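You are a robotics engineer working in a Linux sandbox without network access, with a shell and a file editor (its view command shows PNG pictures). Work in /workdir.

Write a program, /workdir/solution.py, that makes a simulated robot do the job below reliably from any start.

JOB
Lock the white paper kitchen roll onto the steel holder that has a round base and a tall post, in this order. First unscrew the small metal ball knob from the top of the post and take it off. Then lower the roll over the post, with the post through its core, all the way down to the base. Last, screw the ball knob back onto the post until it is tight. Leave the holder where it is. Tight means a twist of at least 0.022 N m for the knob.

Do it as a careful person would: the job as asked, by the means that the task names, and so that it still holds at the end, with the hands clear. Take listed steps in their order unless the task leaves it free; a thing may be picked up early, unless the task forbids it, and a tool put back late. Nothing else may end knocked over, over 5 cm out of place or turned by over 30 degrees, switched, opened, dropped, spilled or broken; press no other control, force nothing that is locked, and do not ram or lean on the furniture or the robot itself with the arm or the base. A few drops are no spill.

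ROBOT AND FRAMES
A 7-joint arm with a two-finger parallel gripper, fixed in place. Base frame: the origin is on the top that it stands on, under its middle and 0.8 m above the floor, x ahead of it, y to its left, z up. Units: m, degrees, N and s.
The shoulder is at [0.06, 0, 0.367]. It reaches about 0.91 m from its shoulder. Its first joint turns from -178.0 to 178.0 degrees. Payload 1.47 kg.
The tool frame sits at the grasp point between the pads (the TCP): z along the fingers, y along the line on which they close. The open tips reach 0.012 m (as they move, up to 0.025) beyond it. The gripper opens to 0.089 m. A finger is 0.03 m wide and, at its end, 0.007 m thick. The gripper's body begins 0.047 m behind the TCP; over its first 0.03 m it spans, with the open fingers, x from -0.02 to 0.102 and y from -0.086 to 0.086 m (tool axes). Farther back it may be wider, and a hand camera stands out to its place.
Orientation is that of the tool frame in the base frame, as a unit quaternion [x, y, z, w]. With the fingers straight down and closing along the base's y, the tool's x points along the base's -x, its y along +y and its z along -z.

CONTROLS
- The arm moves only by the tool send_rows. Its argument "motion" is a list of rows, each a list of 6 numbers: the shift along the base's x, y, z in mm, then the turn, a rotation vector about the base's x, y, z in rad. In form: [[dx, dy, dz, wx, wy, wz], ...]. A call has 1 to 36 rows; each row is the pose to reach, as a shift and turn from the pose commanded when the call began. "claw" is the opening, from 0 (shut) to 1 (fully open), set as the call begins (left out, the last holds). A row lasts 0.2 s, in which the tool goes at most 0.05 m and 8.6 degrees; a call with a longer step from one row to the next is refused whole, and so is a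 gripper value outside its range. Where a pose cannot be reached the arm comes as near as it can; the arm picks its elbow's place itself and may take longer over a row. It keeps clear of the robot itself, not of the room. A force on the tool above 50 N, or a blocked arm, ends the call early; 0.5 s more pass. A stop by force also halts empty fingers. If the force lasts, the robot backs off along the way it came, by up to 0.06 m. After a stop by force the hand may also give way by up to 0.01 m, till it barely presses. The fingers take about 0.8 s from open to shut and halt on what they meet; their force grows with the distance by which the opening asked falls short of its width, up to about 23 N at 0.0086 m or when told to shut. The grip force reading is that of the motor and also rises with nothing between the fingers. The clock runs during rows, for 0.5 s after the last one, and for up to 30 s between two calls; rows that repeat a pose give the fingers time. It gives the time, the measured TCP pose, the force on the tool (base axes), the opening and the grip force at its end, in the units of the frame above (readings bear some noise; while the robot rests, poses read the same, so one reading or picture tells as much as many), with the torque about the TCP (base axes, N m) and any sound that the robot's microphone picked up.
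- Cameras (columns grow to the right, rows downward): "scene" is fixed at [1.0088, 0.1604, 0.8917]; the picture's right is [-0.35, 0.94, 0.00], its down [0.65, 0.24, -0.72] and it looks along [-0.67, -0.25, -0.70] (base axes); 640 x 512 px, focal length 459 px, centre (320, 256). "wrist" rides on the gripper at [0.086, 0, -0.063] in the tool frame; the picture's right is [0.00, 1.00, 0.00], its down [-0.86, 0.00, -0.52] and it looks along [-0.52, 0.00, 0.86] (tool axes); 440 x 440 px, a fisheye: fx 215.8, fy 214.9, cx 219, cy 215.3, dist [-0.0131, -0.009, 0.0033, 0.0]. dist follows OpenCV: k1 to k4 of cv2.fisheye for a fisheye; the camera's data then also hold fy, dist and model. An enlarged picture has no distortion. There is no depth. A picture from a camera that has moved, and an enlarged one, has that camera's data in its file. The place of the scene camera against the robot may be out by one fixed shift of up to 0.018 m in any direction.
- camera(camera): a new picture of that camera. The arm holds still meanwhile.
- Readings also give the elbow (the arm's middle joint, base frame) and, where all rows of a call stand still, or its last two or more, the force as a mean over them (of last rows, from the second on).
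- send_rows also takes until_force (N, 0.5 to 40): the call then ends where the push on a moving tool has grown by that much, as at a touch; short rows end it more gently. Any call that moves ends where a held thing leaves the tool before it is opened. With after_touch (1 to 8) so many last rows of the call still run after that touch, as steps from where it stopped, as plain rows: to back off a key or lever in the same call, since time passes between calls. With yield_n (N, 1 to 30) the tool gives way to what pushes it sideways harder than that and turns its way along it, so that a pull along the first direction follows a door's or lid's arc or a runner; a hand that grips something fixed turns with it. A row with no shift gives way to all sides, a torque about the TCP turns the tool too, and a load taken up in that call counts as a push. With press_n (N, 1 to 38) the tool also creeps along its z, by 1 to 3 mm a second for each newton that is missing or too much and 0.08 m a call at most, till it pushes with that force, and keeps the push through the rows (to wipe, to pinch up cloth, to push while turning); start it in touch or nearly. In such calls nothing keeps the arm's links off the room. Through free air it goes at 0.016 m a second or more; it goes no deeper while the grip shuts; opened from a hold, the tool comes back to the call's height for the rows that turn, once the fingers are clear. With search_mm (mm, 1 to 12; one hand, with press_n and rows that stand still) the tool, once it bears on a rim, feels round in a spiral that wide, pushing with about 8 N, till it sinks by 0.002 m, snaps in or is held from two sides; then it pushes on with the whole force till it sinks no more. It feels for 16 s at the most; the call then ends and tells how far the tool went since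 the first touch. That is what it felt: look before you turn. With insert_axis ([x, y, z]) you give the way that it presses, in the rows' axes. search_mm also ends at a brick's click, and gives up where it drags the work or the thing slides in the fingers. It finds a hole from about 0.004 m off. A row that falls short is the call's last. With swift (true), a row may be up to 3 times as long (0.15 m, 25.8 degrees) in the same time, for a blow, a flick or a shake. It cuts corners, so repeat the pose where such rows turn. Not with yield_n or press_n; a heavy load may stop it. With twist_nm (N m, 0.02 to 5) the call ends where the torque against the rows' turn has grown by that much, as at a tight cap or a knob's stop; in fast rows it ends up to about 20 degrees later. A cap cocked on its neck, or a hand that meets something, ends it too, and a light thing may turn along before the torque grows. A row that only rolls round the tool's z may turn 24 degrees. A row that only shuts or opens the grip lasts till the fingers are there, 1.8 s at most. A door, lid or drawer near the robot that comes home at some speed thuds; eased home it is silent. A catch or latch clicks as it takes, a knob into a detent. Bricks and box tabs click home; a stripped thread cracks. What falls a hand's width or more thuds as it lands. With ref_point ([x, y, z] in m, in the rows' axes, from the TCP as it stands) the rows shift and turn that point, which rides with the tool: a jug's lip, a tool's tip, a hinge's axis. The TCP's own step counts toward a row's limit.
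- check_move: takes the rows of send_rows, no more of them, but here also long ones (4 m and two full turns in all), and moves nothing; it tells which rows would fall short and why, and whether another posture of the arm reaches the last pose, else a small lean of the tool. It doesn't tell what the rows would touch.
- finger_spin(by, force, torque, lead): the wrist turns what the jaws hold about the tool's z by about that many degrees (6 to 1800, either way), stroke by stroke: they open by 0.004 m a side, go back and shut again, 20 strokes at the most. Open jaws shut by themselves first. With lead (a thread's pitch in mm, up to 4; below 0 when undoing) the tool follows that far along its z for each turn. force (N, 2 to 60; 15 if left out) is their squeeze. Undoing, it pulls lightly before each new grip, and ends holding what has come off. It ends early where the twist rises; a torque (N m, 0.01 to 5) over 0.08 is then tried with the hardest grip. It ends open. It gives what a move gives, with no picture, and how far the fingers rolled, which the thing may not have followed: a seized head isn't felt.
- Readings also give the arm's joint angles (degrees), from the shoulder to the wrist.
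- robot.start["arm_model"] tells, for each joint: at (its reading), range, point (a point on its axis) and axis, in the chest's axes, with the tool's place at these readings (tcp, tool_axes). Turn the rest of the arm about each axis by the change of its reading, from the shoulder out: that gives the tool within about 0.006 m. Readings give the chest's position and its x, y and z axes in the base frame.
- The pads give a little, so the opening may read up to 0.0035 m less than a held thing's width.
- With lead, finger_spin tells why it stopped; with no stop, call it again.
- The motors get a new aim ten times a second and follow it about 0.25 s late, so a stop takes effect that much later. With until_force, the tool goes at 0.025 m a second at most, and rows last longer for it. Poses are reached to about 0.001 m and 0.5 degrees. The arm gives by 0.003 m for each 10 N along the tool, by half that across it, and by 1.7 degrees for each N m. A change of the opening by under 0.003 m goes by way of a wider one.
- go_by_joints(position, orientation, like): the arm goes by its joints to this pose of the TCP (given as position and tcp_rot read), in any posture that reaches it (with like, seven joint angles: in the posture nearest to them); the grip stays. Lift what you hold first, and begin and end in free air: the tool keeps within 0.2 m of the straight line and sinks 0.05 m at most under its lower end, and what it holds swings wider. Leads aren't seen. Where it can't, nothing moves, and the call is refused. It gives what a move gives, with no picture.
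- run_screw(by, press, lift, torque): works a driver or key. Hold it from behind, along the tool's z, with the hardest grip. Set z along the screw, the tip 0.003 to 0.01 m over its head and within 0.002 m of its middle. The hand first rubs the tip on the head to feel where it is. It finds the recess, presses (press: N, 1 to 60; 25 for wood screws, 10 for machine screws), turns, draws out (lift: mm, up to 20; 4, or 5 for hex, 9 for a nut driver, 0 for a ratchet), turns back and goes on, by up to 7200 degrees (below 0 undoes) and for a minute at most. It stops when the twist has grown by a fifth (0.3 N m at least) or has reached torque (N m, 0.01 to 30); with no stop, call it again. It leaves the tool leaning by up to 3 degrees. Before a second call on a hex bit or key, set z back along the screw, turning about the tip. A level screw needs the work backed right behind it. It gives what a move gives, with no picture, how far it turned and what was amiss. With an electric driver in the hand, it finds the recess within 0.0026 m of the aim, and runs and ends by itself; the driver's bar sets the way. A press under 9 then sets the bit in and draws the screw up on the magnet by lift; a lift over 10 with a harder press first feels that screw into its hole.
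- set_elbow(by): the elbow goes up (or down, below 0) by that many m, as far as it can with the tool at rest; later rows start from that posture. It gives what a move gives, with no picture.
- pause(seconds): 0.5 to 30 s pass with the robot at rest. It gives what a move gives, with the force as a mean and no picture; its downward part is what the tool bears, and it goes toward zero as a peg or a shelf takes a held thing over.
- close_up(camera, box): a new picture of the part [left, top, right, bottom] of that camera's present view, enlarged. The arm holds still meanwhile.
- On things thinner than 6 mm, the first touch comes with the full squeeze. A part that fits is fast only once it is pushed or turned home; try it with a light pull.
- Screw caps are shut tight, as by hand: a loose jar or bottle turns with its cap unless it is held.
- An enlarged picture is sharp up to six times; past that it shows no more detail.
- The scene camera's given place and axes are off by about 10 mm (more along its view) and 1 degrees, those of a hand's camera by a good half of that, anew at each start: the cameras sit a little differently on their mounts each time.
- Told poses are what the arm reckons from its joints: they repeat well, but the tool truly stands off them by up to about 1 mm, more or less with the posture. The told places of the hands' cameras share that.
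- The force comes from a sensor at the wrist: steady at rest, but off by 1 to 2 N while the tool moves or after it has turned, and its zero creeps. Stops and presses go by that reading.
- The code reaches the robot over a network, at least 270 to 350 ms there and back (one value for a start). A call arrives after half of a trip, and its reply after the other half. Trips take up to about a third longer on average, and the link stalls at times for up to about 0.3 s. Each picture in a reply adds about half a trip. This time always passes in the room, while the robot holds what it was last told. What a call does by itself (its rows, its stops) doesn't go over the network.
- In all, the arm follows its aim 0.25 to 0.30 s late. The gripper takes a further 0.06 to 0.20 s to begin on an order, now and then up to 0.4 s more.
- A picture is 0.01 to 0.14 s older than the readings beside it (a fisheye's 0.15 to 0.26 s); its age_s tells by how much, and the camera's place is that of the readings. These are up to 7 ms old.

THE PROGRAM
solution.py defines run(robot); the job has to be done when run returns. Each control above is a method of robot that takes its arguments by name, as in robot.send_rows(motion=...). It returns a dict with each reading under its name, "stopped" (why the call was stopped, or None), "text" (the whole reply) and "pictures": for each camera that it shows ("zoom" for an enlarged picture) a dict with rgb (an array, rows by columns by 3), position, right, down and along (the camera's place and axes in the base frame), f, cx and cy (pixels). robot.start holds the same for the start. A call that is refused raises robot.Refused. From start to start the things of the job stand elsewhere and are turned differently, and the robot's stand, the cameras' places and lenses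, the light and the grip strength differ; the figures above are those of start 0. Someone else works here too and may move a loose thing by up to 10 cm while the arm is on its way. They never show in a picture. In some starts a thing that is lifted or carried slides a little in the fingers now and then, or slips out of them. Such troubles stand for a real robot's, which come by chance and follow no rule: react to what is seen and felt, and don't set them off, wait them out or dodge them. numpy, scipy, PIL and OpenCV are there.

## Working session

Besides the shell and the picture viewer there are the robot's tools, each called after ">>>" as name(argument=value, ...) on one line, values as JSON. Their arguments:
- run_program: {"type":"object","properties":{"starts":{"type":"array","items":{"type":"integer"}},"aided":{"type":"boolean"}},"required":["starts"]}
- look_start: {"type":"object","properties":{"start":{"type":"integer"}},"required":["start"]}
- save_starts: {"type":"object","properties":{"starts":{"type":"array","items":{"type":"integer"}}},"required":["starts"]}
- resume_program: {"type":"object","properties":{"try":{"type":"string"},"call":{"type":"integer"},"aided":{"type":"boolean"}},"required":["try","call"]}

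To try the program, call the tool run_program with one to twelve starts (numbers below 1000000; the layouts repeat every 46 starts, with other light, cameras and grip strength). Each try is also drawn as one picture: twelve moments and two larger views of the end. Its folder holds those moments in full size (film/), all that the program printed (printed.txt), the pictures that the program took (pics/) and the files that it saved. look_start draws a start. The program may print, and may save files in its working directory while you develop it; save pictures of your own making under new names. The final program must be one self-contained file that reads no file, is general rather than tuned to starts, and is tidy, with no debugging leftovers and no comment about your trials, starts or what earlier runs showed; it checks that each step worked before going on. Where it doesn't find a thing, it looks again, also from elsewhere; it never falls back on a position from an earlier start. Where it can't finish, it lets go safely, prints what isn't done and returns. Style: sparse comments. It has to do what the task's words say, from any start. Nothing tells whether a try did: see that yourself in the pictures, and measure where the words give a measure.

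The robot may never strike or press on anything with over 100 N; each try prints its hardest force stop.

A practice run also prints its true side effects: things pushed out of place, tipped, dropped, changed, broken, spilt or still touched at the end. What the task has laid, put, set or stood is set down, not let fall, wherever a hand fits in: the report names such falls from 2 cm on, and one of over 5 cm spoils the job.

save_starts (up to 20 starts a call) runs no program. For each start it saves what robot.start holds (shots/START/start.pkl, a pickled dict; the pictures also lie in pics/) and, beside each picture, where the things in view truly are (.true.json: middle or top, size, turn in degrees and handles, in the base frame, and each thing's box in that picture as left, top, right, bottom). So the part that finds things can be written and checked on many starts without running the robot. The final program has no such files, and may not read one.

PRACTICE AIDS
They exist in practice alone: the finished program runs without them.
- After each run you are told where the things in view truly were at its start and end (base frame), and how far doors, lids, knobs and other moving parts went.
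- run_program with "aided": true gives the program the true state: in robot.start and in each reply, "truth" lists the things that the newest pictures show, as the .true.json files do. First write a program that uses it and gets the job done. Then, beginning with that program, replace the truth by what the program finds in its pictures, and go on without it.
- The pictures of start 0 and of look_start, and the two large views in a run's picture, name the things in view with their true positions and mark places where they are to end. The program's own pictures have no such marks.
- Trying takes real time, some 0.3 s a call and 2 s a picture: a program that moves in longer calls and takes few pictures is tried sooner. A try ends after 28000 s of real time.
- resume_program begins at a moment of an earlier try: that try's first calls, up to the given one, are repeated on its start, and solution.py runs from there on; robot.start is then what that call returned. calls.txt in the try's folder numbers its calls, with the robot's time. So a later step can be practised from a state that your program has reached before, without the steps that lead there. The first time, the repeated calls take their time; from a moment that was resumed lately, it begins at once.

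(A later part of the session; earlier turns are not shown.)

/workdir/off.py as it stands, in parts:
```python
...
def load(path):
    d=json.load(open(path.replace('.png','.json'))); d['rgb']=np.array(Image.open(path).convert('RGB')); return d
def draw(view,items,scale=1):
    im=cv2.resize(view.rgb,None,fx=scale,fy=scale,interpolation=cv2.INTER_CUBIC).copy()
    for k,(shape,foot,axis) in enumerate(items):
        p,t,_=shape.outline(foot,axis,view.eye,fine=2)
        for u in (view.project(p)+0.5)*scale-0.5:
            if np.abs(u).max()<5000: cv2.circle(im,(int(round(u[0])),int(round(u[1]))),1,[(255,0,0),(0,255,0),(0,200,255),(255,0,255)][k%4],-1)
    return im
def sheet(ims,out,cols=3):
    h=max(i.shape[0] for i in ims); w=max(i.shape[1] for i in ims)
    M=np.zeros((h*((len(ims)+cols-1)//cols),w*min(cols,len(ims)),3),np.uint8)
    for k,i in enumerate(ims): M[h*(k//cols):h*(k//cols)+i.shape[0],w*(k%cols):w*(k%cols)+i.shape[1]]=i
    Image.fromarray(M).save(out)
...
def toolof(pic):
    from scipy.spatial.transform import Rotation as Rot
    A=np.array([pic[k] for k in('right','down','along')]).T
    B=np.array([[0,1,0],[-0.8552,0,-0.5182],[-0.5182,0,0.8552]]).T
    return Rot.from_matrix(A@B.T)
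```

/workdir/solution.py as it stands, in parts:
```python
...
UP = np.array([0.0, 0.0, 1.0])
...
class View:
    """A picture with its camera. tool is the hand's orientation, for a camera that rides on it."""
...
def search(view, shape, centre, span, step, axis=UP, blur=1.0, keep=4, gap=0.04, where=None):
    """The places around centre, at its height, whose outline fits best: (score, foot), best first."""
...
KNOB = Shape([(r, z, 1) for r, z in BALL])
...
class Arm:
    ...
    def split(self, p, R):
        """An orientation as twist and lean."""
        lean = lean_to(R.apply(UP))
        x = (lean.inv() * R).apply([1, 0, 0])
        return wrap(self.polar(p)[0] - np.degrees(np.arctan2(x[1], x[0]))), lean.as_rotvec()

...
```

View /workdir/a.png

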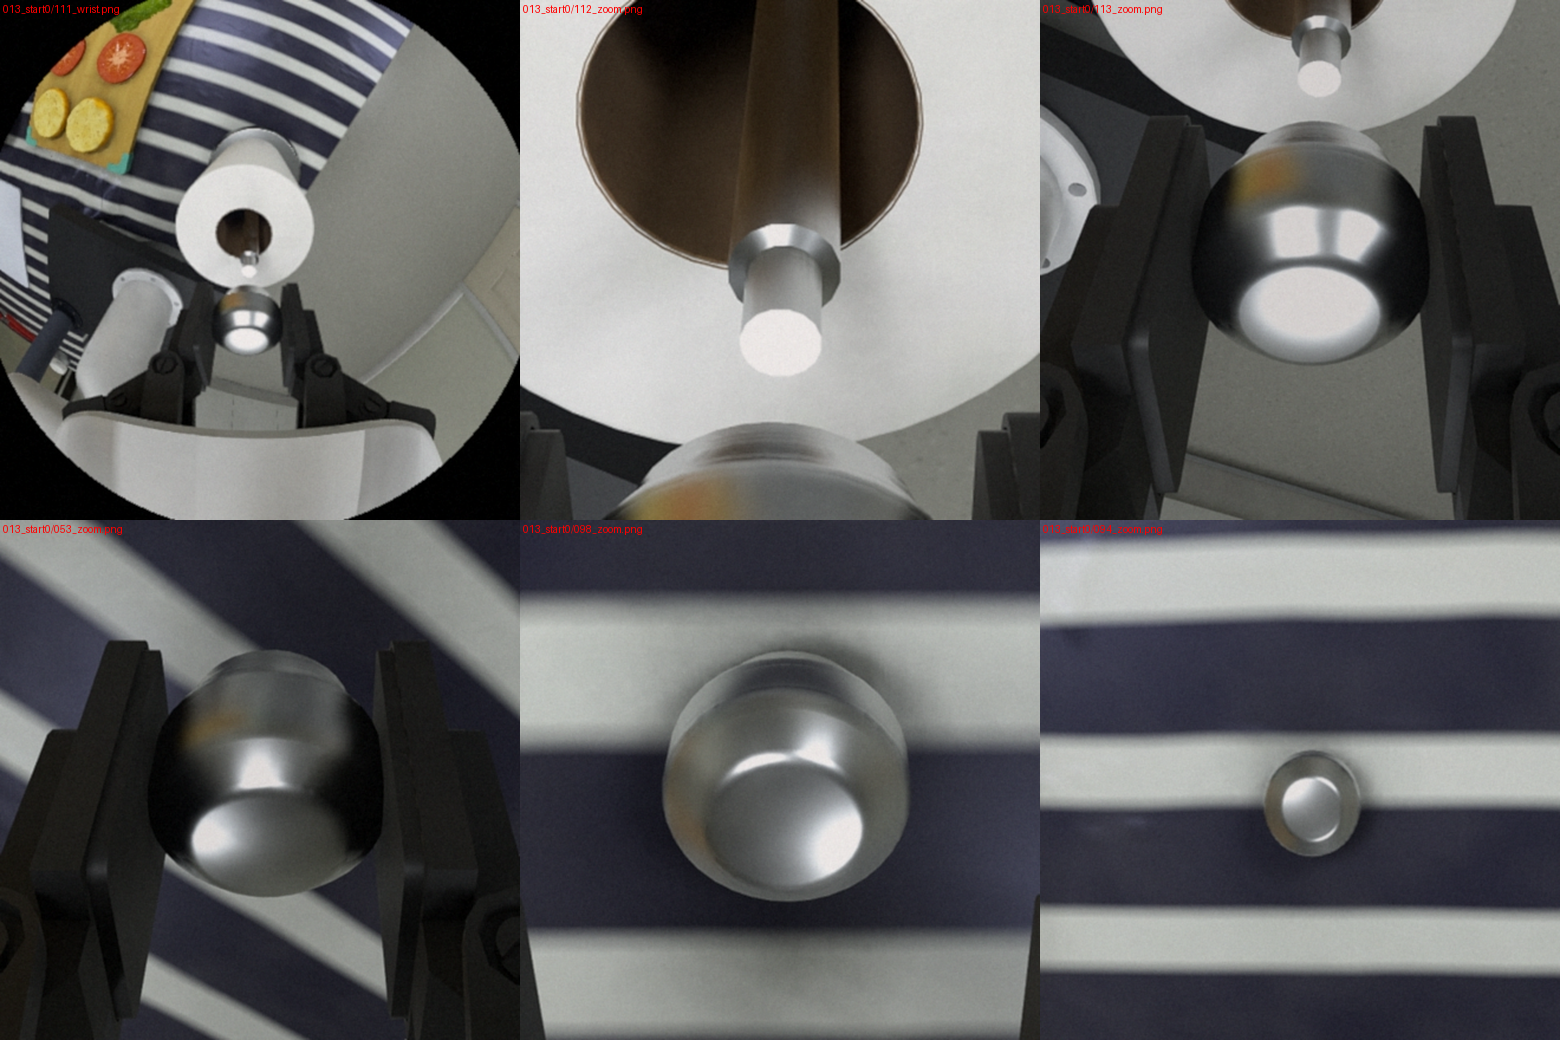

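```bash
cd /workdir && grep mount runs/013_start0/log.txt runs/013_start6/log.txt runs/013_start4/log.txt; grep -h "held knob" runs/013_start*/log.txt; cat > t10.py <<'E'
from solution import *
from off import *
import re
def mount_of(s):
    l=[l for l in open(f'runs/013_start{s}/log.txt') if l.startswith('mount')][-1]
    return np.array([float(x) for x in re.search(r'\[([^\]]*)\]',l).group(1).split()])
ims=[]
for s,w,z,true,meas in [(0,'111','113',[0.001,0.0005,0.0265],[-0.001,0.0002,0.0286]),(0,'052','053',[0,0,0.0265],[0,0,0.0265]),(6,'132','134',[0.003,0,0.027],[-0.0005,0.0004,0.0311])]:
    pw=load(f'runs/013_start{s}/pics/{w}_wrist.png'); pz=load(f'runs/013_start{s}/pics/{z}_zoom.png')
    R=toolof(pw); p=np.array(pw['position'])-R.apply([0.086,0,-0.063])
    v=View(pz,R,mount_of(s))
    ims.append(draw(v,[(KNOB,p+R.apply(true),UP),(KNOB,p+R.apply(meas),UP)],scale=1.5))
    print(v.rgb.shape,p)
sheet(ims,'a.png')
E
python3 t10.py
```

```text
runs/013_start0/log.txt:mount [-0.0022  0.0049 -0.0023 -0.0017  0.0056 -0.0015] post [ 0.302  -0.0702  0.    ] worst 0.79 err [-0.     -0.0002]
runs/013_start0/log.txt:  . 598.8 [0.3024, -0.07, 0.2898] J [18, -51, -31, 158, -24, 70, -10] F [0.3, 0.1, -0.1] T -0.01 op 0.0324 stopped in row 9: the torque grew by the amount asked; the c   [('stand', [0.302, -0.07, 0.138], 0, -72.0), ('roll', [0.304, -0.063, 0.125], 0, -16.0), ('knob', [0.302, -0.07, 0.275], 0, -160.0)]
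runs/013_start0/log.txt:  . 601.5 [0.3023, -0.07, 0.2898] J [18, -50, -30, 158, -24, 70, -9] F [-0.7, -0.5, 0.7] T -0.04 op 0.0324 stopped in row 2: the torque grew by the amount asked; the c   [('stand', [0.302, -0.07, 0.138], 0, -72.0), ('roll', [0.304, -0.063, 0.125], 0, -16.0), ('knob', [0.302, -0.07, 0.275], 0, -159.0)]
runs/013_start0/log.txt:  . 604.3 [0.3025, -0.07, 0.2899] J [17, -50, -30, 158, -24, 70, -6] F [0.1, 0.6, 0.0] T -0.03 op 0.032 stopped in row 3: the torque grew by the amount asked; the c   [('stand', [0.302, -0.07, 0.138], 0, -72.0), ('roll', [0.304, -0.063, 0.125], 0, -16.0), ('knob', [0.302, -0.07, 0.275], 0, -158.0)]
runs/013_start0/log.txt:  . 607.7 [0.3025, -0.0701, 0.2899] J [14, -49, -28, 158, -22, 69, 1] F [0.1, 0.0, 0.1] T -0.02 op 0.0312 stopped in row 4: the torque grew by the amount asked; the c   [('stand', [0.302, -0.07, 0.138], 0, -72.0), ('roll', [0.304, -0.063, 0.125], 0, -16.0), ('knob', [0.302, -0.07, 0.275], 0, -160.0)]
runs/013_start0/log.txt:  . 621.4 [0.3025, -0.0694, 0.2896] J [22, -53, -34, 158, -28, 72, -28] F [0.1, 0.3, 0.1] T -0.02 op 0.0308 stopped in row 3: the torque grew by the amount asked; the c   [('stand', [0.302, -0.07, 0.138], 0, -72.0), ('roll', [0.304, -0.063, 0.125], 0, -16.0), ('knob', [0.302, -0.07, 0.275], 0, -160.0)]
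runs/013_start0/log.txt:  . 624.1 [0.3024, -0.0694, 0.2896] J [22, -52, -33, 158, -27, 72, -27] F [0.3, -0.2, 0.5] T -0.01 op 0.0308 stopped in row 2: the torque grew by the amount asked; the c   [('stand', [0.302, -0.07, 0.138], 0, -75.0), ('roll', [0.304, -0.064, 0.125], 0, -19.0), ('knob', [0.302, -0.07, 0.275], 0, -161.0)]
runs/013_start0/log.txt:  . 626.9 [0.3023, -0.0695, 0.2897] J [21, -52, -33, 158, -27, 71, -25] F [-0.2, 0.2, 0.1] T -0.03 op 0.0312 stopped in row 3: the torque grew by the amount asked; the c   [('stand', [0.301, -0.07, 0.138], 0, -78.0), ('roll', [0.304, -0.064, 0.125], 0, -22.0), ('knob', [0.301, -0.07, 0.275], 0, -164.0)]
runs/013_start0/log.txt:  . 629.9 [0.3023, -0.0694, 0.2897] J [20, -52, -32, 158, -26, 71, -22] F [-0.1, -0.3, -0.2] T -0.02 op 0.0312 stopped in row 3: the torque grew by the amount asked; the c   [('stand', [0.301, -0.07, 0.138], 0, -81.0), ('roll', [0.305, -0.064, 0.125], 0, -25.0), ('knob', [0.301, -0.07, 0.275], 0, -167.0)]
runs/013_start0/log.txt:  . 643.0 [0.3012, -0.0697, 0.29] J [22, -53, -33, 158, -28, 72, -31] F [-1.8, -1.3, 0.5] T -0.03 op 0.032 stopped in row 3: the torque grew by the amount asked; the c   [('stand', [0.301, -0.07, 0.138], 0, -81.0), ('roll', [0.305, -0.064, 0.125], 0, -25.0), ('knob', [0.302, -0.07, 0.275], 0, -167.0)]
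runs/013_start0/log.txt:  . 645.8 [0.3013, -0.0697, 0.2901] J [20, -52, -32, 158, -27, 71, -28] F [0.2, 0.6, 0.1] T -0.04 op 0.032 stopped in row 3: the torque grew by the amount asked; the c   [('stand', [0.302, -0.07, 0.138], 0, -81.0), ('roll', [0.305, -0.064, 0.125], 0, -25.0), ('knob', [0.302, -0.07, 0.275], 0, -167.0)]
runs/013_start0/log.txt:  . 648.9 [0.3014, -0.0696, 0.2901] J [19, -52, -31, 159, -25, 70, -22] F [0.4, 0.1, 0.1] T -0.02 op 0.0312 stopped in row 3: the torque grew by the amount asked; the c   [('stand', [0.302, -0.07, 0.138], 0, -81.0), ('roll', [0.305, -0.064, 0.125], 0, -25.0), ('knob', [0.302, -0.07, 0.275], 0, -169.0)]
runs/013_start0/log.txt:  . 651.5 [0.3013, -0.0695, 0.2901] J [18, -51, -30, 159, -25, 70, -22] F [-1.0, 0.1, 0.6] T -0.03 op 0.0308 stopped in row 2: the torque grew by the amount asked; the c   [('stand', [0.301, -0.07, 0.138], 0, -83.0), ('roll', [0.305, -0.064, 0.125], 0, -27.0), ('knob', [0.301, -0.07, 0.275], 0, -169.0)]
runs/013_start0/log.txt:  . 662.0 [0.3023, -0.0703, 0.2903] J [20, -52, -32, 158, -26, 71, -30] F [0.1, 0.1, 0.3] T -0.05 op 0.0324 stopped in row 3: the torque grew by the amount asked; the c   [('stand', [0.302, -0.07, 0.138], 0, -85.0), ('roll', [0.306, -0.065, 0.125], 0, -29.0), ('knob', [0.302, -0.07, 0.275], 0, -172.0)]
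runs/013_start0/log.txt:  . 664.8 [0.3024, -0.0703, 0.2903] J [19, -52, -31, 158, -26, 71, -28] F [0.0, 0.5, 0.2] T -0.03 op 0.032 stopped in row 3: the torque grew by the amount asked; the c   [('stand', [0.302, -0.07, 0.138], 0, -85.0), ('roll', [0.306, -0.065, 0.125], 0, -29.0), ('knob', [0.302, -0.07, 0.275], 0, -170.0)]
runs/013_start0/log.txt:  . 668.2 [0.3027, -0.0702, 0.2903] J [17, -50, -29, 158, -24, 70, -20] F [0.0, -0.2, 0.0] T -0.03 op 0.0308 stopped in row 4: the torque grew by the amount asked; the c   [('stand', [0.302, -0.07, 0.138], 0, -85.0), ('roll', [0.306, -0.065, 0.125], 0, -29.0), ('knob', [0.302, -0.07, 0.275], 0, -172.0)]
runs/013_start0/log.txt:  . 671.1 [0.3025, -0.0702, 0.2903] J [16, -50, -29, 158, -23, 69, -19] F [0.1, 0.3, 0.0] T -0.01 op 0.0308 stopped in row 3: the torque grew by the amount asked; the c   [('stand', [0.302, -0.07, 0.138], 0, -89.0), ('roll', [0.306, -0.065, 0.125], 0, -33.0), ('knob', [0.302, -0.07, 0.275], 0, -174.0)]
runs/013_start0/log.txt:  . 684.3 [0.3023, -0.0698, 0.2905] J [19, -51, -31, 158, -25, 71, -32] F [0.4, 0.4, 0.2] T -0.02 op 0.0324 stopped in row 3: the torque grew by the amount asked; the c   [('stand', [0.302, -0.07, 0.138], 0, -89.0), ('roll', [0.306, -0.065, 0.125], 0, -33.0), ('knob', [0.302, -0.07, 0.275], 0, -175.0)]
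runs/013_start0/log.txt:  . 687.2 [0.3025, -0.0697, 0.2905] J [18, -51, -31, 158, -25, 70, -30] F [0.1, -0.3, 0.1] T -0.03 op 0.0324 stopped in row 3: the torque grew by the amount asked; the c   [('stand', [0.302, -0.07, 0.138], 0, -89.0), ('roll', [0.306, -0.065, 0.125], 0, -33.0), ('knob', [0.302, -0.07, 0.275], 0, -175.0)]
runs/013_start0/log.txt:  . 690.0 [0.3025, -0.0698, 0.2905] J [18, -50, -30, 158, -24, 70, -28] F [-0.5, 0.3, 0.3] T -0.03 op 0.0324 stopped in row 3: the torque grew by the amount asked; the c   [('stand', [0.302, -0.07, 0.138], 0, -89.0), ('roll', [0.306, -0.065, 0.125], 0, -33.0), ('knob', [0.302, -0.07, 0.275], 0, -175.0)]
runs/013_start0/log.txt:  . 692.9 [0.3026, -0.0698, 0.2906] J [16, -50, -29, 158, -23, 70, -24] F [-0.4, -0.4, 0.5] T -0.02 op 0.0316 stopped in row 3: the torque grew by the amount asked; the c   [('stand', [0.302, -0.07, 0.138], 0, -89.0), ('roll', [0.306, -0.065, 0.125], 0, -33.0), ('knob', [0.302, -0.07, 0.275], 0, -174.0)]
runs/013_start0/log.txt:  . 702.0 [0.3026, -0.0696, 0.2902] J [18, -51, -31, 158, -25, 70, -33] F [0.1, -0.2, 0.2] T -0.02 op 0.0324 stopped in row 3: the torque grew by the amount asked; the c   [('stand', [0.302, -0.07, 0.138], 0, -89.0), ('roll', [0.306, -0.065, 0.125], 0, -33.0), ('knob', [0.302, -0.07, 0.275], 0, -175.0)]
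runs/013_start0/log.txt:  . 705.0 [0.3026, -0.0697, 0.2902] J [18, -50, -30, 158, -24, 70, -31] F [-0.2, 0.0, 0.2] T -0.05 op 0.0324 stopped in row 3: the torque grew by the amount asked; the c   [('stand', [0.302, -0.07, 0.138], 0, -89.0), ('roll', [0.306, -0.065, 0.125], 0, -33.0), ('knob', [0.302, -0.07, 0.275], 0, -176.0)]
runs/013_start0/log.txt:  . 707.9 [0.3027, -0.0696, 0.2902] J [17, -50, -29, 158, -23, 70, -28] F [0.0, -0.2, 0.2] T 0.0 op 0.0324 stopped in row 3: the torque grew by the amount asked; the c   [('stand', [0.302, -0.07, 0.138], 0, -89.0), ('roll', [0.306, -0.065, 0.125], 0, -33.0), ('knob', [0.302, -0.07, 0.275], 0, -174.0)]
runs/013_start0/log.txt:  . 710.7 [0.3028, -0.0698, 0.2899] J [15, -49, -28, 158, -22, 69, -24] F [0.3, 0.1, 0.5] T -0.05 op 0.0316 stopped in row 3: the torque grew by the amount asked; the c   [('stand', [0.302, -0.07, 0.138], 0, -89.0), ('roll', [0.306, -0.065, 0.125], 0, -33.0), ('knob', [0.302, -0.07, 0.275], 0, -174.0)]
runs/013_start0/log.txt:  . 723.7 [0.302, -0.07, 0.2905] J [17, -51, -30, 159, -24, 70, -34] F [0.3, 0.0, -0.2] T -0.03 op 0.0324 stopped in row 3: the torque grew by the amount asked; the c   [('stand', [0.302, -0.07, 0.138], 0, -89.0), ('roll', [0.306, -0.065, 0.125], 0, -33.0), ('knob', [0.302, -0.07, 0.275], 0, -175.0)]
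runs/013_start0/log.txt:  . 726.5 [0.302, -0.07, 0.2905] J [16, -51, -29, 159, -24, 70, -32] F [-0.5, -0.4, 0.6] T -0.03 op 0.0324 stopped in row 3: the torque grew by the amount asked; the c   [('stand', [0.302, -0.07, 0.138], 0, -89.0), ('roll', [0.306, -0.065, 0.125], 0, -33.0), ('knob', [0.302, -0.07, 0.275], 0, -175.0)]
runs/013_start0/log.txt:  . 729.2 [0.3021, -0.07, 0.2905] J [15, -50, -28, 159, -23, 69, -29] F [0.6, 0.3, 0.2] T -0.03 op 0.0324 stopped in row 3: the torque grew by the amount asked; the c   [('stand', [0.302, -0.07, 0.138], 0, -89.0), ('roll', [0.306, -0.065, 0.125], 0, -33.0), ('knob', [0.302, -0.07, 0.275], 0, -175.0)]
runs/013_start0/log.txt:  . 732.0 [0.3022, -0.07, 0.2905] J [14, -50, -27, 159, -22, 69, -26] F [-0.2, -0.1, 0.2] T -0.03 op 0.032 stopped in row 3: the torque grew by the amount asked; the c   [('stand', [0.302, -0.07, 0.138], 0, -89.0), ('roll', [0.306, -0.065, 0.125], 0, -33.0), ('knob', [0.302, -0.07, 0.275], 0, -175.0)]
runs/013_start0/log.txt:  . 742.6 [0.3024, -0.0698, 0.2904] J [17, -50, -29, 158, -23, 70, -35] F [-0.5, -0.2, 0.1] T -0.03 op 0.0324 stopped in row 3: the torque grew by the amount asked; the c   [('stand', [0.302, -0.07, 0.138], 0, -89.0), ('roll', [0.306, -0.065, 0.125], 0, -33.0), ('knob', [0.302, -0.07, 0.275], 0, -175.0)]
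runs/013_start0/log.txt:  . 745.4 [0.3024, -0.0698, 0.2904] J [16, -50, -28, 158, -23, 69, -33] F [0.2, -0.1, 0.5] T -0.02 op 0.0324 stopped in row 3: the torque grew by the amount asked; the c   [('stand', [0.302, -0.07, 0.138], 0, -89.0), ('roll', [0.306, -0.065, 0.125], 0, -33.0), ('knob', [0.302, -0.07, 0.275], 0, -175.0)]
runs/013_start0/log.txt:  . 748.1 [0.3024, -0.0698, 0.2904] J [15, -49, -28, 158, -22, 69, -30] F [-0.3, -0.3, 0.2] T -0.02 op 0.0324 stopped in row 3: the torque grew by the amount asked; the c   [('stand', [0.302, -0.07, 0.138], 0, -89.0), ('roll', [0.306, -0.065, 0.125], 0, -33.0), ('knob', [0.302, -0.07, 0.275], 0, -174.0)]
runs/013_start0/log.txt:  . 751.0 [0.3027, -0.0699, 0.2907] J [13, -49, -26, 158, -21, 69, -26] F [0.5, 0.2, 0.2] T -0.03 op 0.032 stopped in row 3: the torque grew by the amount asked; the c   [('stand', [0.302, -0.07, 0.138], 0, -89.0), ('roll', [0.306, -0.065, 0.125], 0, -33.0), ('knob', [0.302, -0.07, 0.275], 0, -176.0)]
runs/013_start0/log.txt:  . 764.1 [0.3017, -0.0696, 0.2904] J [16, -50, -28, 159, -23, 69, -36] F [-0.5, 2.0, 0.8] T -0.04 op 0.0324 stopped in row 3: the torque grew by the amount asked; the c   [('stand', [0.301, -0.07, 0.138], 0, -90.0), ('roll', [0.305, -0.065, 0.125], 0, -33.0), ('knob', [0.301, -0.07, 0.275], 0, -175.0)]
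runs/013_start0/log.txt:  . 766.9 [0.3017, -0.0696, 0.2904] J [15, -50, -27, 159, -22, 69, -33] F [-1.0, -0.5, -0.3] T -0.02 op 0.0324 stopped in row 3: the torque grew by the amount asked; the c   [('stand', [0.301, -0.07, 0.138], 0, -90.0), ('roll', [0.305, -0.065, 0.125], 0, -33.0), ('knob', [0.301, -0.07, 0.275], 0, -175.0)]
runs/013_start0/log.txt:  . 769.8 [0.3017, -0.0697, 0.2904] J [14, -49, -26, 159, -22, 69, -30] F [0.3, 0.3, 0.4] T -0.04 op 0.0324 stopped in row 3: the torque grew by the amount asked; the c   [('stand', [0.301, -0.07, 0.138], 0, -90.0), ('roll', [0.305, -0.065, 0.125], 0, -33.0), ('knob', [0.301, -0.07, 0.275], 0, -176.0)]
runs/013_start0/log.txt:  . 772.5 [0.3019, -0.0696, 0.2904] J [13, -49, -26, 159, -21, 69, -28] F [-0.3, -1.0, 0.3] T -0.03 op 0.032 stopped in row 3: the torque grew by the amount asked; the c   [('stand', [0.301, -0.07, 0.138], 0, -90.0), ('roll', [0.305, -0.065, 0.125], 0, -33.0), ('knob', [0.301, -0.07, 0.275], 0, -174.0)]
runs/013_start0/log.txt:  . 785.5 [0.3021, -0.0696, 0.2902] J [14, -50, -27, 159, -22, 69, -35] F [1.8, 1.0, 0.0] T -0.04 op 0.0324 stopped in row 3: the torque grew by the amount asked; the c   [('stand', [0.302, -0.07, 0.138], 0, -91.0), ('roll', [0.306, -0.064, 0.125], 0, -35.0), ('knob', [0.302, -0.07, 0.275], 0, -178.0)]
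runs/013_start0/log.txt:  . 788.3 [0.302, -0.0697, 0.2901] J [14, -50, -27, 159, -22, 68, -34] F [0.7, 0.4, 0.3] T -0.03 op 0.0324 stopped in row 3: the torque grew by the amount asked; the c   [('stand', [0.302, -0.07, 0.138], 0, -91.0), ('roll', [0.306, -0.064, 0.125], 0, -35.0), ('knob', [0.302, -0.07, 0.275], 0, -177.0)]
runs/013_start0/log.txt:  . 791.3 [0.3021, -0.0696, 0.2901] J [13, -49, -26, 159, -21, 68, -31] F [-0.1, -0.3, 0.0] T -0.02 op 0.0324 stopped in row 3: the torque grew by the amount asked; the c   [('stand', [0.302, -0.07, 0.138], 0, -91.0), ('roll', [0.306, -0.064, 0.125], 0, -35.0), ('knob', [0.302, -0.07, 0.275], 0, -177.0)]
runs/013_start0/log.txt:  . 794.2 [0.3021, -0.0696, 0.2901] J [12, -49, -25, 159, -20, 68, -28] F [-0.3, 0.4, 0.3] T -0.03 op 0.032 stopped in row 3: the torque grew by the amount asked; the c   [('stand', [0.302, -0.07, 0.138], 0, -91.0), ('roll', [0.306, -0.064, 0.125], 0, -35.0), ('knob', [0.302, -0.07, 0.275], 0, -176.0)]
runs/013_start0/log.txt:  . 807.5 [0.3023, -0.0695, 0.2906] J [14, -49, -26, 159, -21, 69, -36] F [0.8, 1.0, 0.1] T -0.04 op 0.0324 stopped in row 3: the torque grew by the amount asked; the c   [('stand', [0.302, -0.07, 0.138], 0, -91.0), ('roll', [0.306, -0.064, 0.125], 0, -35.0), ('knob', [0.302, -0.07, 0.275], 0, -178.0)]
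runs/013_start0/log.txt:  . 810.5 [0.3025, -0.0694, 0.2906] J [13, -49, -26, 159, -21, 69, -33] F [0.1, -0.5, 0.3] T -0.03 op 0.0324 stopped in row 3: the torque grew by the amount asked; the c   [('stand', [0.302, -0.07, 0.138], 0, -91.0), ('roll', [0.306, -0.064, 0.125], 0, -35.0), ('knob', [0.302, -0.07, 0.275], 0, -177.0)]
runs/013_start0/log.txt:  . 813.2 [0.3025, -0.0694, 0.2906] J [12, -48, -25, 159, -20, 68, -31] F [-0.1, 0.2, 0.5] T -0.02 op 0.0324 stopped in row 3: the torque grew by the amount asked; the c   [('stand', [0.302, -0.07, 0.138], 0, -91.0), ('roll', [0.306, -0.064, 0.125], 0, -35.0), ('knob', [0.302, -0.07, 0.275], 0, -177.0)]
runs/013_start0/log.txt:  . 816.2 [0.3027, -0.0694, 0.2907] J [11, -48, -24, 159, -19, 68, -28] F [-0.2, -0.1, 0.3] T -0.03 op 0.032 stopped in row 3: the torque grew by the amount asked; the c   [('stand', [0.302, -0.07, 0.138], 0, -91.0), ('roll', [0.306, -0.064, 0.125], 0, -35.0), ('knob', [0.302, -0.07, 0.275], 0, -176.0)]
runs/013_start6/log.txt:mount [ 0.0042 -0.0039 -0.0071  0.0052  0.0054  0.0011] post [ 0.1488 -0.1807  0.    ] worst 1.1301 err [-0.0002 -0.0007]
runs/013_start4/log.txt:mount [-0.0082  0.0063  0.0028 -0.007  -0.0066 -0.0014] post [ 0.2307 -0.0448  0.    ] worst 1.5041 err [-0.0003  0.0002]
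runs/013_start4/log.txt:  . 757.4 [0.2312, -0.045, 0.2897] J [-5, -67, -8, 168, -7, 79, 11] F [-0.8, 0.0, -0.1] T -0.04 op 0.0326 stopped in row 20: the torque grew by the amount asked; the    [('stand', [0.231, -0.045, 0.138], 0, -121.0), ('roll', [0.233, -0.04, 0.125], 0, 111.0), ('knob', [0.231, -0.045, 0.275], 0, 166.0)]
< truncated lines 49-50 >
..., ('knob', [0.231, -0.045, 0.275], 0, 167.0)]
runs/013_start4/log.txt:  . 765.9 [0.2311, -0.045, 0.2897] J [-10, -67, -4, 169, -4, 79, 23] F [0.0, 0.8, 0.2] T -0.04 op 0.0307 stopped in row 5: the torque grew by the amount asked; the c   [('stand', [0.231, -0.045, 0.138], 0, -123.0), ('roll', [0.233, -0.04, 0.125], 0, 109.0), ('knob', [0.231, -0.045, 0.275], 0, 164.0)]
runs/013_start4/log.txt:  . 780.1 [0.2306, -0.0452, 0.2899] J [9, -72, -20, 168, -18, 82, -31] F [-0.5, 0.0, 0.6] T -0.03 op 0.0307 stopped in row 5: the torque grew by the amount asked; the c   [('stand', [0.231, -0.045, 0.138], 0, -124.0), ('roll', [0.233, -0.04, 0.125], 0, 108.0), ('knob', [0.231, -0.045, 0.275], 0, 162.0)]
runs/013_start4/log.txt:  . 782.8 [0.2306, -0.0451, 0.2899] J [8, -71, -19, 168, -18, 82, -29] F [0.1, 0.0, 0.0] T -0.02 op 0.0307 stopped in row 3: the torque grew by the amount asked; the c   [('stand', [0.231, -0.045, 0.138], 0, -126.0), ('roll', [0.234, -0.04, 0.125], 0, 106.0), ('knob', [0.231, -0.045, 0.275], 0, 160.0)]
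runs/013_start4/log.txt:  . 785.5 [0.2305, -0.0449, 0.2899] J [7, -71, -18, 168, -17, 82, -27] F [0.0, -0.2, 0.1] T -0.04 op 0.0311 stopped in row 3: the torque grew by the amount asked; the c   [('stand', [0.231, -0.045, 0.138], 0, -129.0), ('roll', [0.234, -0.04, 0.125], 0, 103.0), ('knob', [0.231, -0.045, 0.275], 0, 157.0)]
runs/013_start4/log.txt:  . 788.1 [0.2305, -0.045, 0.2899] J [6, -71, -18, 168, -16, 82, -25] F [-0.4, -0.2, 0.4] T -0.03 op 0.0311 stopped in row 3: the torque grew by the amount asked; the c   [('stand', [0.231, -0.045, 0.138], 0, -132.0), ('roll', [0.234, -0.04, 0.125], 0, 100.0), ('knob', [0.231, -0.045, 0.275], 0, 155.0)]
runs/013_start4/log.txt:  . 801.2 [0.2305, -0.0445, 0.2906] J [10, -72, -20, 168, -19, 83, -36] F [-0.4, -0.2, 0.1] T -0.04 op 0.0326 stopped in row 3: the torque grew by the amount asked; the c   [('stand', [0.231, -0.045, 0.138], 0, -132.0), ('roll', [0.234, -0.04, 0.125], 0, 100.0), ('knob', [0.231, -0.045, 0.275], 0, 155.0)]
runs/013_start4/log.txt:  . 804.0 [0.2305, -0.0445, 0.2906] J [9, -71, -19, 168, -18, 82, -33] F [0.0, 0.4, 0.5] T -0.05 op 0.0318 stopped in row 3: the torque grew by the amount asked; the c   [('stand', [0.231, -0.045, 0.138], 0, -132.0), ('roll', [0.234, -0.04, 0.125], 0, 100.0), ('knob', [0.231, -0.045, 0.275], 0, 154.0)]
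runs/013_start4/log.txt:  . 807.5 [0.2305, -0.0445, 0.2906] J [6, -70, -16, 168, -16, 82, -25] F [0.7, 0.0, 0.2] T -0.03 op 0.0307 stopped in row 4: the torque grew by the amount asked; the c   [('stand', [0.231, -0.045, 0.138], 0, -132.0), ('roll', [0.234, -0.04, 0.125], 0, 100.0), ('knob', [0.231, -0.045, 0.275], 0, 153.0)]
runs/013_start4/log.txt:  . 810.2 [0.2305, -0.0446, 0.2905] J [5, -70, -16, 168, -15, 81, -24] F [-0.3, -0.4, 0.5] T -0.04 op 0.0311 stopped in row 3: the torque grew by the amount asked; the c   [('stand', [0.231, -0.045, 0.138], 0, -135.0), ('roll', [0.234, -0.04, 0.125], 0, 97.0), ('knob', [0.231, -0.045, 0.275], 0, 152.0)]
runs/013_start4/log.txt:  . 823.3 [0.2312, -0.0442, 0.2902] J [10, -71, -19, 168, -19, 82, -36] F [-0.4, 0.3, 0.1] T -0.04 op 0.0326 stopped in row 3: the torque grew by the amount asked; the c   [('stand', [0.231, -0.045, 0.138], 0, -135.0), ('roll', [0.234, -0.04, 0.125], 0, 97.0), ('knob', [0.231, -0.045, 0.275], 0, 151.0)]
runs/013_start4/log.txt:  . 826.0 [0.2312, -0.0442, 0.2902] J [9, -71, -19, 168, -18, 82, -34] F [0.0, 0.6, 0.0] T -0.04 op 0.0326 stopped in row 3: the torque grew by the amount asked; the c   [('stand', [0.231, -0.045, 0.138], 0, -135.0), ('roll', [0.234, -0.04, 0.125], 0, 97.0), ('knob', [0.231, -0.045, 0.275], 0, 152.0)]
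runs/013_start4/log.txt:  . 828.7 [0.2313, -0.0442, 0.2902] J [8, -71, -18, 168, -17, 82, -32] F [-0.2, -1.2, 0.3] T -0.03 op 0.0326 stopped in row 3: the torque grew by the amount asked; the c   [('stand', [0.231, -0.045, 0.138], 0, -135.0), ('roll', [0.234, -0.04, 0.125], 0, 97.0), ('knob', [0.231, -0.045, 0.275], 0, 151.0)]
runs/013_start4/log.txt:  . 831.4 [0.2314, -0.0442, 0.2902] J [6, -70, -17, 168, -16, 82, -29] F [0.7, 1.1, 0.1] T -0.04 op 0.0314 stopped in row 3: the torque grew by the amount asked; the c   [('stand', [0.231, -0.045, 0.138], 0, -135.0), ('roll', [0.234, -0.04, 0.125], 0, 97.0), ('knob', [0.231, -0.045, 0.275], 0, 153.0)]
runs/013_start4/log.txt:  . 844.6 [0.2306, -0.0446, 0.2902] J [8, -71, -19, 168, -18, 82, -36] F [0.6, 0.7, 0.1] T -0.04 op 0.0326 stopped in row 3: the torque grew by the amount asked; the c   [('stand', [0.231, -0.045, 0.138], 0, -135.0), ('roll', [0.234, -0.04, 0.125], 0, 97.0), ('knob', [0.231, -0.045, 0.275], 0, 153.0)]
runs/013_start4/log.txt:  . 847.4 [0.2305, -0.0446, 0.2902] J [7, -71, -18, 168, -17, 82, -33] F [-0.8, -1.0, 0.5] T -0.03 op 0.0326 stopped in row 3: the torque grew by the amount asked; the c   [('stand', [0.231, -0.045, 0.138], 0, -135.0), ('roll', [0.234, -0.04, 0.125], 0, 97.0), ('knob', [0.231, -0.045, 0.275], 0, 152.0)]
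runs/013_start4/log.txt:  . 850.2 [0.2306, -0.0446, 0.2902] J [6, -70, -17, 168, -16, 82, -30] F [0.3, 0.3, -0.2] T -0.03 op 0.0318 stopped in row 3: the torque grew by the amount asked; the c   [('stand', [0.231, -0.045, 0.138], 0, -135.0), ('roll', [0.234, -0.04, 0.125], 0, 97.0), ('knob', [0.231, -0.045, 0.275], 0, 152.0)]
runs/013_start4/log.txt:  . 853.1 [0.2307, -0.0444, 0.2902] J [4, -70, -15, 168, -14, 81, -24] F [-0.7, 0.5, 0.5] T -0.04 op 0.0307 stopped in row 4: the torque grew by the amount asked; the c   [('stand', [0.23, -0.045, 0.138], 0, -137.0), ('roll', [0.234, -0.04, 0.125], 0, 95.0), ('knob', [0.23, -0.045, 0.275], 0, 150.0)]
runs/013_start4/log.txt:  . 866.3 [0.2306, -0.0445, 0.2906] J [8, -70, -18, 168, -18, 82, -37] F [0.0, 0.6, -0.2] T -0.04 op 0.0326 stopped in row 3: the torque grew by the amount asked; the c   [('stand', [0.23, -0.045, 0.138], 0, -137.0), ('roll', [0.234, -0.04, 0.125], 0, 95.0), ('knob', [0.23, -0.045, 0.275], 0, 150.0)]
runs/013_start4/log.txt:  . 869.1 [0.2306, -0.0445, 0.2906] J [7, -70, -18, 168, -17, 82, -35] F [-0.1, -0.1, 0.4] T -0.01 op 0.0326 stopped in row 3: the torque grew by the amount asked; the c   [('stand', [0.23, -0.045, 0.138], 0, -137.0), ('roll', [0.234, -0.04, 0.125], 0, 95.0), ('knob', [0.23, -0.045, 0.275], 0, 150.0)]
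runs/013_start4/log.txt:  . 871.8 [0.2306, -0.0445, 0.2906] J [6, -70, -17, 168, -16, 82, -32] F [0.7, 0.9, -0.3] T -0.04 op 0.0326 stopped in row 3: the torque grew by the amount asked; the c   [('stand', [0.23, -0.045, 0.138], 0, -137.0), ('roll', [0.234, -0.04, 0.125], 0, 95.0), ('knob', [0.23, -0.045, 0.275], 0, 150.0)]
runs/013_start4/log.txt:  . 874.5 [0.2307, -0.0445, 0.2906] J [5, -69, -16, 168, -15, 81, -29] F [0.1, -0.2, 0.6] T -0.04 op 0.0318 stopped in row 3: the torque grew by the amount asked; the c   [('stand', [0.23, -0.045, 0.138], 0, -137.0), ('roll', [0.234, -0.04, 0.125], 0, 95.0), ('knob', [0.23, -0.045, 0.275], 0, 150.0)]
runs/013_start4/log.txt:  . 887.3 [0.2316, -0.0446, 0.2904] J [8, -70, -18, 168, -17, 82, -38] F [0.1, -1.0, -0.3] T -0.04 op 0.0326 stopped in row 3: the torque grew by the amount asked; the c   [('stand', [0.231, -0.045, 0.138], 0, -138.0), ('roll', [0.235, -0.041, 0.125], 0, 95.0), ('knob', [0.231, -0.045, 0.275], 0, 149.0)]
runs/013_start4/log.txt:  . 890.0 [0.2317, -0.0446, 0.2904] J [7, -70, -18, 168, -16, 82, -35] F [0.8, 0.6, 0.4] T -0.04 op 0.0326 stopped in row 3: the torque grew by the amount asked; the c   [('stand', [0.231, -0.045, 0.138], 0, -138.0), ('roll', [0.235, -0.041, 0.125], 0, 95.0), ('knob', [0.231, -0.045, 0.275], 0, 150.0)]
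runs/013_start4/log.txt:  . 892.8 [0.2318, -0.0445, 0.2904] J [5, -70, -17, 168, -16, 81, -32] F [-0.7, -0.4, 0.2] T -0.04 op 0.0326 stopped in row 3: the torque grew by the amount asked; the c   [('stand', [0.231, -0.045, 0.138], 0, -138.0), ('roll', [0.235, -0.041, 0.125], 0, 95.0), ('knob', [0.231, -0.045, 0.275], 0, 149.0)]
runs/013_start4/log.txt:  . 895.5 [0.2318, -0.0445, 0.2904] J [4, -69, -16, 168, -15, 81, -29] F [0.1, 0.3, 0.2] T -0.04 op 0.0318 stopped in row 3: the torque grew by the amount asked; the c   [('stand', [0.231, -0.045, 0.138], 0, -138.0), ('roll', [0.235, -0.041, 0.125], 0, 95.0), ('knob', [0.231, -0.045, 0.275], 0, 149.0)]
runs/013_start4/log.txt:  . 908.5 [0.2307, -0.0448, 0.2899] J [7, -71, -18, 168, -17, 82, -39] F [0.5, -1.1, 0.0] T -0.02 op 0.0326 stopped in row 3: the torque grew by the amount asked; the c   [('stand', [0.231, -0.045, 0.138], 0, -138.0), ('roll', [0.235, -0.04, 0.125], 0, 95.0), ('knob', [0.231, -0.045, 0.275], 0, 149.0)]
runs/013_start4/log.txt:  . 911.2 [0.2307, -0.0448, 0.2899] J [6, -71, -17, 168, -16, 82, -36] F [-0.1, 0.4, 0.3] T -0.04 op 0.0326 stopped in row 3: the torque grew by the amount asked; the c   [('stand', [0.231, -0.045, 0.138], 0, -138.0), ('roll', [0.235, -0.041, 0.125], 0, 95.0), ('knob', [0.231, -0.045, 0.275], 0, 148.0)]
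runs/013_start4/log.txt:  . 913.9 [0.2308, -0.0447, 0.2899] J [6, -70, -17, 168, -16, 81, -34] F [0.3, 0.5, -0.2] T -0.04 op 0.0326 stopped in row 3: the torque grew by the amount asked; the c   [('stand', [0.231, -0.045, 0.138], 0, -138.0), ('roll', [0.235, -0.041, 0.125], 0, 95.0), ('knob', [0.231, -0.045, 0.275], 0, 148.0)]
runs/013_start4/log.txt:  . 916.6 [0.2308, -0.0447, 0.2899] J [5, -70, -16, 168, -15, 81, -32] F [0.2, -0.2, 0.7] T -0.04 op 0.0326 stopped in row 3: the torque grew by the amount asked; the c   [('stand', [0.231, -0.045, 0.138], 0, -138.0), ('roll', [0.235, -0.041, 0.125], 0, 95.0), ('knob', [0.231, -0.045, 0.275], 0, 149.0)]
runs/013_start4/log.txt:  . 929.7 [0.2309, -0.0452, 0.2909] J [7, -70, -18, 168, -17, 82, -39] F [-0.6, -0.4, 0.2] T -0.03 op 0.0326 stopped in row 3: the torque grew by the amount asked; the c   [('stand', [0.231, -0.045, 0.138], 0, -138.0), ('roll', [0.235, -0.04, 0.125], 0, 95.0), ('knob', [0.231, -0.045, 0.275], 0, 150.0)]
runs/013_start4/log.txt:  . 932.5 [0.231, -0.0451, 0.2909] J [6, -69, -17, 168, -16, 82, -36] F [0.2, 0.5, 0.1] T -0.04 op 0.0326 stopped in row 3: the torque grew by the amount asked; the c   [('stand', [0.231, -0.045, 0.138], 0, -138.0), ('roll', [0.235, -0.041, 0.125], 0, 95.0), ('knob', [0.231, -0.045, 0.275], 0, 149.0)]
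runs/013_start4/log.txt:  . 935.2 [0.231, -0.045, 0.2909] J [5, -69, -16, 168, -15, 81, -33] F [0.1, 0.1, 0.5] T -0.04 op 0.0326 stopped in row 3: the torque grew by the amount asked; the c   [('stand', [0.231, -0.045, 0.138], 0, -138.0), ('roll', [0.235, -0.041, 0.125], 0, 95.0), ('knob', [0.231, -0.045, 0.275], 0, 150.0)]
runs/013_start4/log.txt:  . 938.7 [0.2311, -0.0449, 0.2909] J [1, -68, -13, 168, -12, 80, -24] F [0.2, 0.0, 0.4] T -0.04 op 0.0311 stopped in row 5: the torque grew by the amount asked; the c   [('stand', [0.231, -0.045, 0.138], 0, -138.0), ('roll', [0.235, -0.041, 0.125], 0, 95.0), ('knob', [0.231, -0.045, 0.275], 0, 147.0)]
runs/013_start4/log.txt:  . 951.8 [0.2312, -0.045, 0.2902] J [7, -70, -18, 168, -17, 82, -41] F [-0.1, -1.1, 0.4] T -0.03 op 0.0326 stopped in row 2: the torque grew by the amount asked; the c   [('stand', [0.231, -0.045, 0.138], 0, -138.0), ('roll', [0.235, -0.04, 0.125], 0, 95.0), ('knob', [0.231, -0.045, 0.275], 0, 149.0)]
runs/013_start4/log.txt:  . 954.5 [0.2312, -0.0449, 0.2901] J [6, -70, -17, 168, -16, 82, -38] F [0.8, 0.7, 0.4] T -0.04 op 0.0326 stopped in row 3: the torque grew by the amount asked; the c   [('stand', [0.231, -0.045, 0.138], 0, -138.0), ('roll', [0.235, -0.04, 0.125], 0, 95.0), ('knob', [0.231, -0.045, 0.275], 0, 149.0)]
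runs/013_start4/log.txt:  . 957.2 [0.2313, -0.0448, 0.2901] J [5, -70, -16, 168, -16, 81, -36] F [-0.3, 0.0, -0.1] T -0.04 op 0.0326 stopped in row 3: the torque grew by the amount asked; the c   [('stand', [0.231, -0.045, 0.138], 0, -138.0), ('roll', [0.235, -0.04, 0.125], 0, 95.0), ('knob', [0.231, -0.045, 0.275], 0, 150.0)]
runs/013_start4/log.txt:  . 960.0 [0.2314, -0.0447, 0.2901] J [4, -69, -15, 168, -14, 81, -33] F [0.0, 0.0, 0.1] T 0.0 op 0.0318 stopped in row 3: the torque grew by the amount asked; the c   [('stand', [0.231, -0.045, 0.138], 0, -138.0), ('roll', [0.235, -0.04, 0.125], 0, 95.0), ('knob', [0.231, -0.045, 0.275], 0, 150.0)]
runs/013_start4/log.txt:  . 972.8 [0.2304, -0.0456, 0.2904] J [6, -70, -17, 168, -16, 82, -39] F [0.6, 0.3, 0.6] T -0.04 op 0.0326 stopped in row 3: the torque grew by the amount asked; the c   [('stand', [0.231, -0.045, 0.138], 0, -138.0), ('roll', [0.235, -0.04, 0.125], 0, 95.0), ('knob', [0.231, -0.045, 0.275], 0, 149.0)]
runs/013_start4/log.txt:  . 975.6 [0.2304, -0.0455, 0.2904] J [5, -70, -16, 168, -15, 81, -36] F [0.1, -0.6, 0.2] T -0.04 op 0.0326 stopped in row 3: the torque grew by the amount asked; the c   [('stand', [0.231, -0.045, 0.138], 0, -138.0), ('roll', [0.235, -0.04, 0.125], 0, 95.0), ('knob', [0.231, -0.045, 0.275], 0, 149.0)]
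runs/013_start4/log.txt:  . 978.4 [0.2305, -0.0454, 0.2904] J [4, -70, -15, 168, -15, 81, -34] F [0.0, 0.3, -0.1] T -0.04 op 0.0326 stopped in row 3: the torque grew by the amount asked; the c   [('stand', [0.231, -0.045, 0.138], 0, -138.0), ('roll', [0.235, -0.04, 0.125], 0, 95.0), ('knob', [0.231, -0.045, 0.275], 0, 149.0)]
runs/013_start4/log.txt:  . 981.1 [0.2305, -0.0451, 0.2906] J [3, -69, -14, 168, -14, 81, -31] F [-0.1, -0.4, 0.2] T -0.04 op 0.0318 stopped in row 3: the torque grew by the amount asked; the c   [('stand', [0.231, -0.045, 0.138], 0, -138.0), ('roll', [0.235, -0.04, 0.125], 0, 95.0), ('knob', [0.231, -0.045, 0.275], 0, 149.0)]
held knob [-0.002  -0.0003  0.0279] true (array([0.0002, 0.0001, 0.0256]), 1)
held knob [-0.001   0.0002  0.0286] true (array([0.001 , 0.0005, 0.0265]), 0)
held knob [-0.0013 -0.0001  0.0287] true (array([ 0.0011, -0.0002,  0.026 ]), 0)
held knob [-0.0012 -0.0001  0.0283] true (array([0.0009, 0.    , 0.026 ]), 0)
held knob [-0.0012  0.0002  0.0279] true (array([0.0002, 0.0002, 0.0269]), 1)
held knob [-0.0003  0.0002  0.0274] true (array([0.0004, 0.    , 0.0262]), 0)
held knob [-0.     -0.0002  0.0275] true (array([ 0.0012, -0.0001,  0.0264]), 0)
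held knob [-0.0003 -0.0001  0.0272] true (array([0.0011, 0.0003, 0.0266]), 0)
held knob [-0.0013 -0.0002  0.0274] true (array([-0.0001, -0.0003,  0.027 ]), 1)
held knob [-0.0011 -0.0002  0.0285] true (array([ 0.0002, -0.0001,  0.0271]), 0)
held knob [-0.001  0.     0.028] true (array([0.0004, 0.    , 0.0267]), 0)
held knob [-0.0011 -0.0002  0.0283] true (array([0.0009, 0.    , 0.0268]), 1)
held knob [-0.0026  0.0006  0.0294] true (array([-0.    , -0.0002,  0.0266]), 1)
held knob [-0.0005  0.0004  0.0311] true (array([ 0.003 , -0.0001,  0.027 ]), 0)
held knob [-0.0023 -0.0004  0.0335] true (array([-0.0015,  0.0002,  0.0317]), 0)
(440, 440, 3) [ 0.3024 -0.0699  0.3307]
(440, 440, 3) [0.5835 0.0449 0.101 ]
(440, 440, 3) [ 0.1492 -0.1815  0.3304]
```

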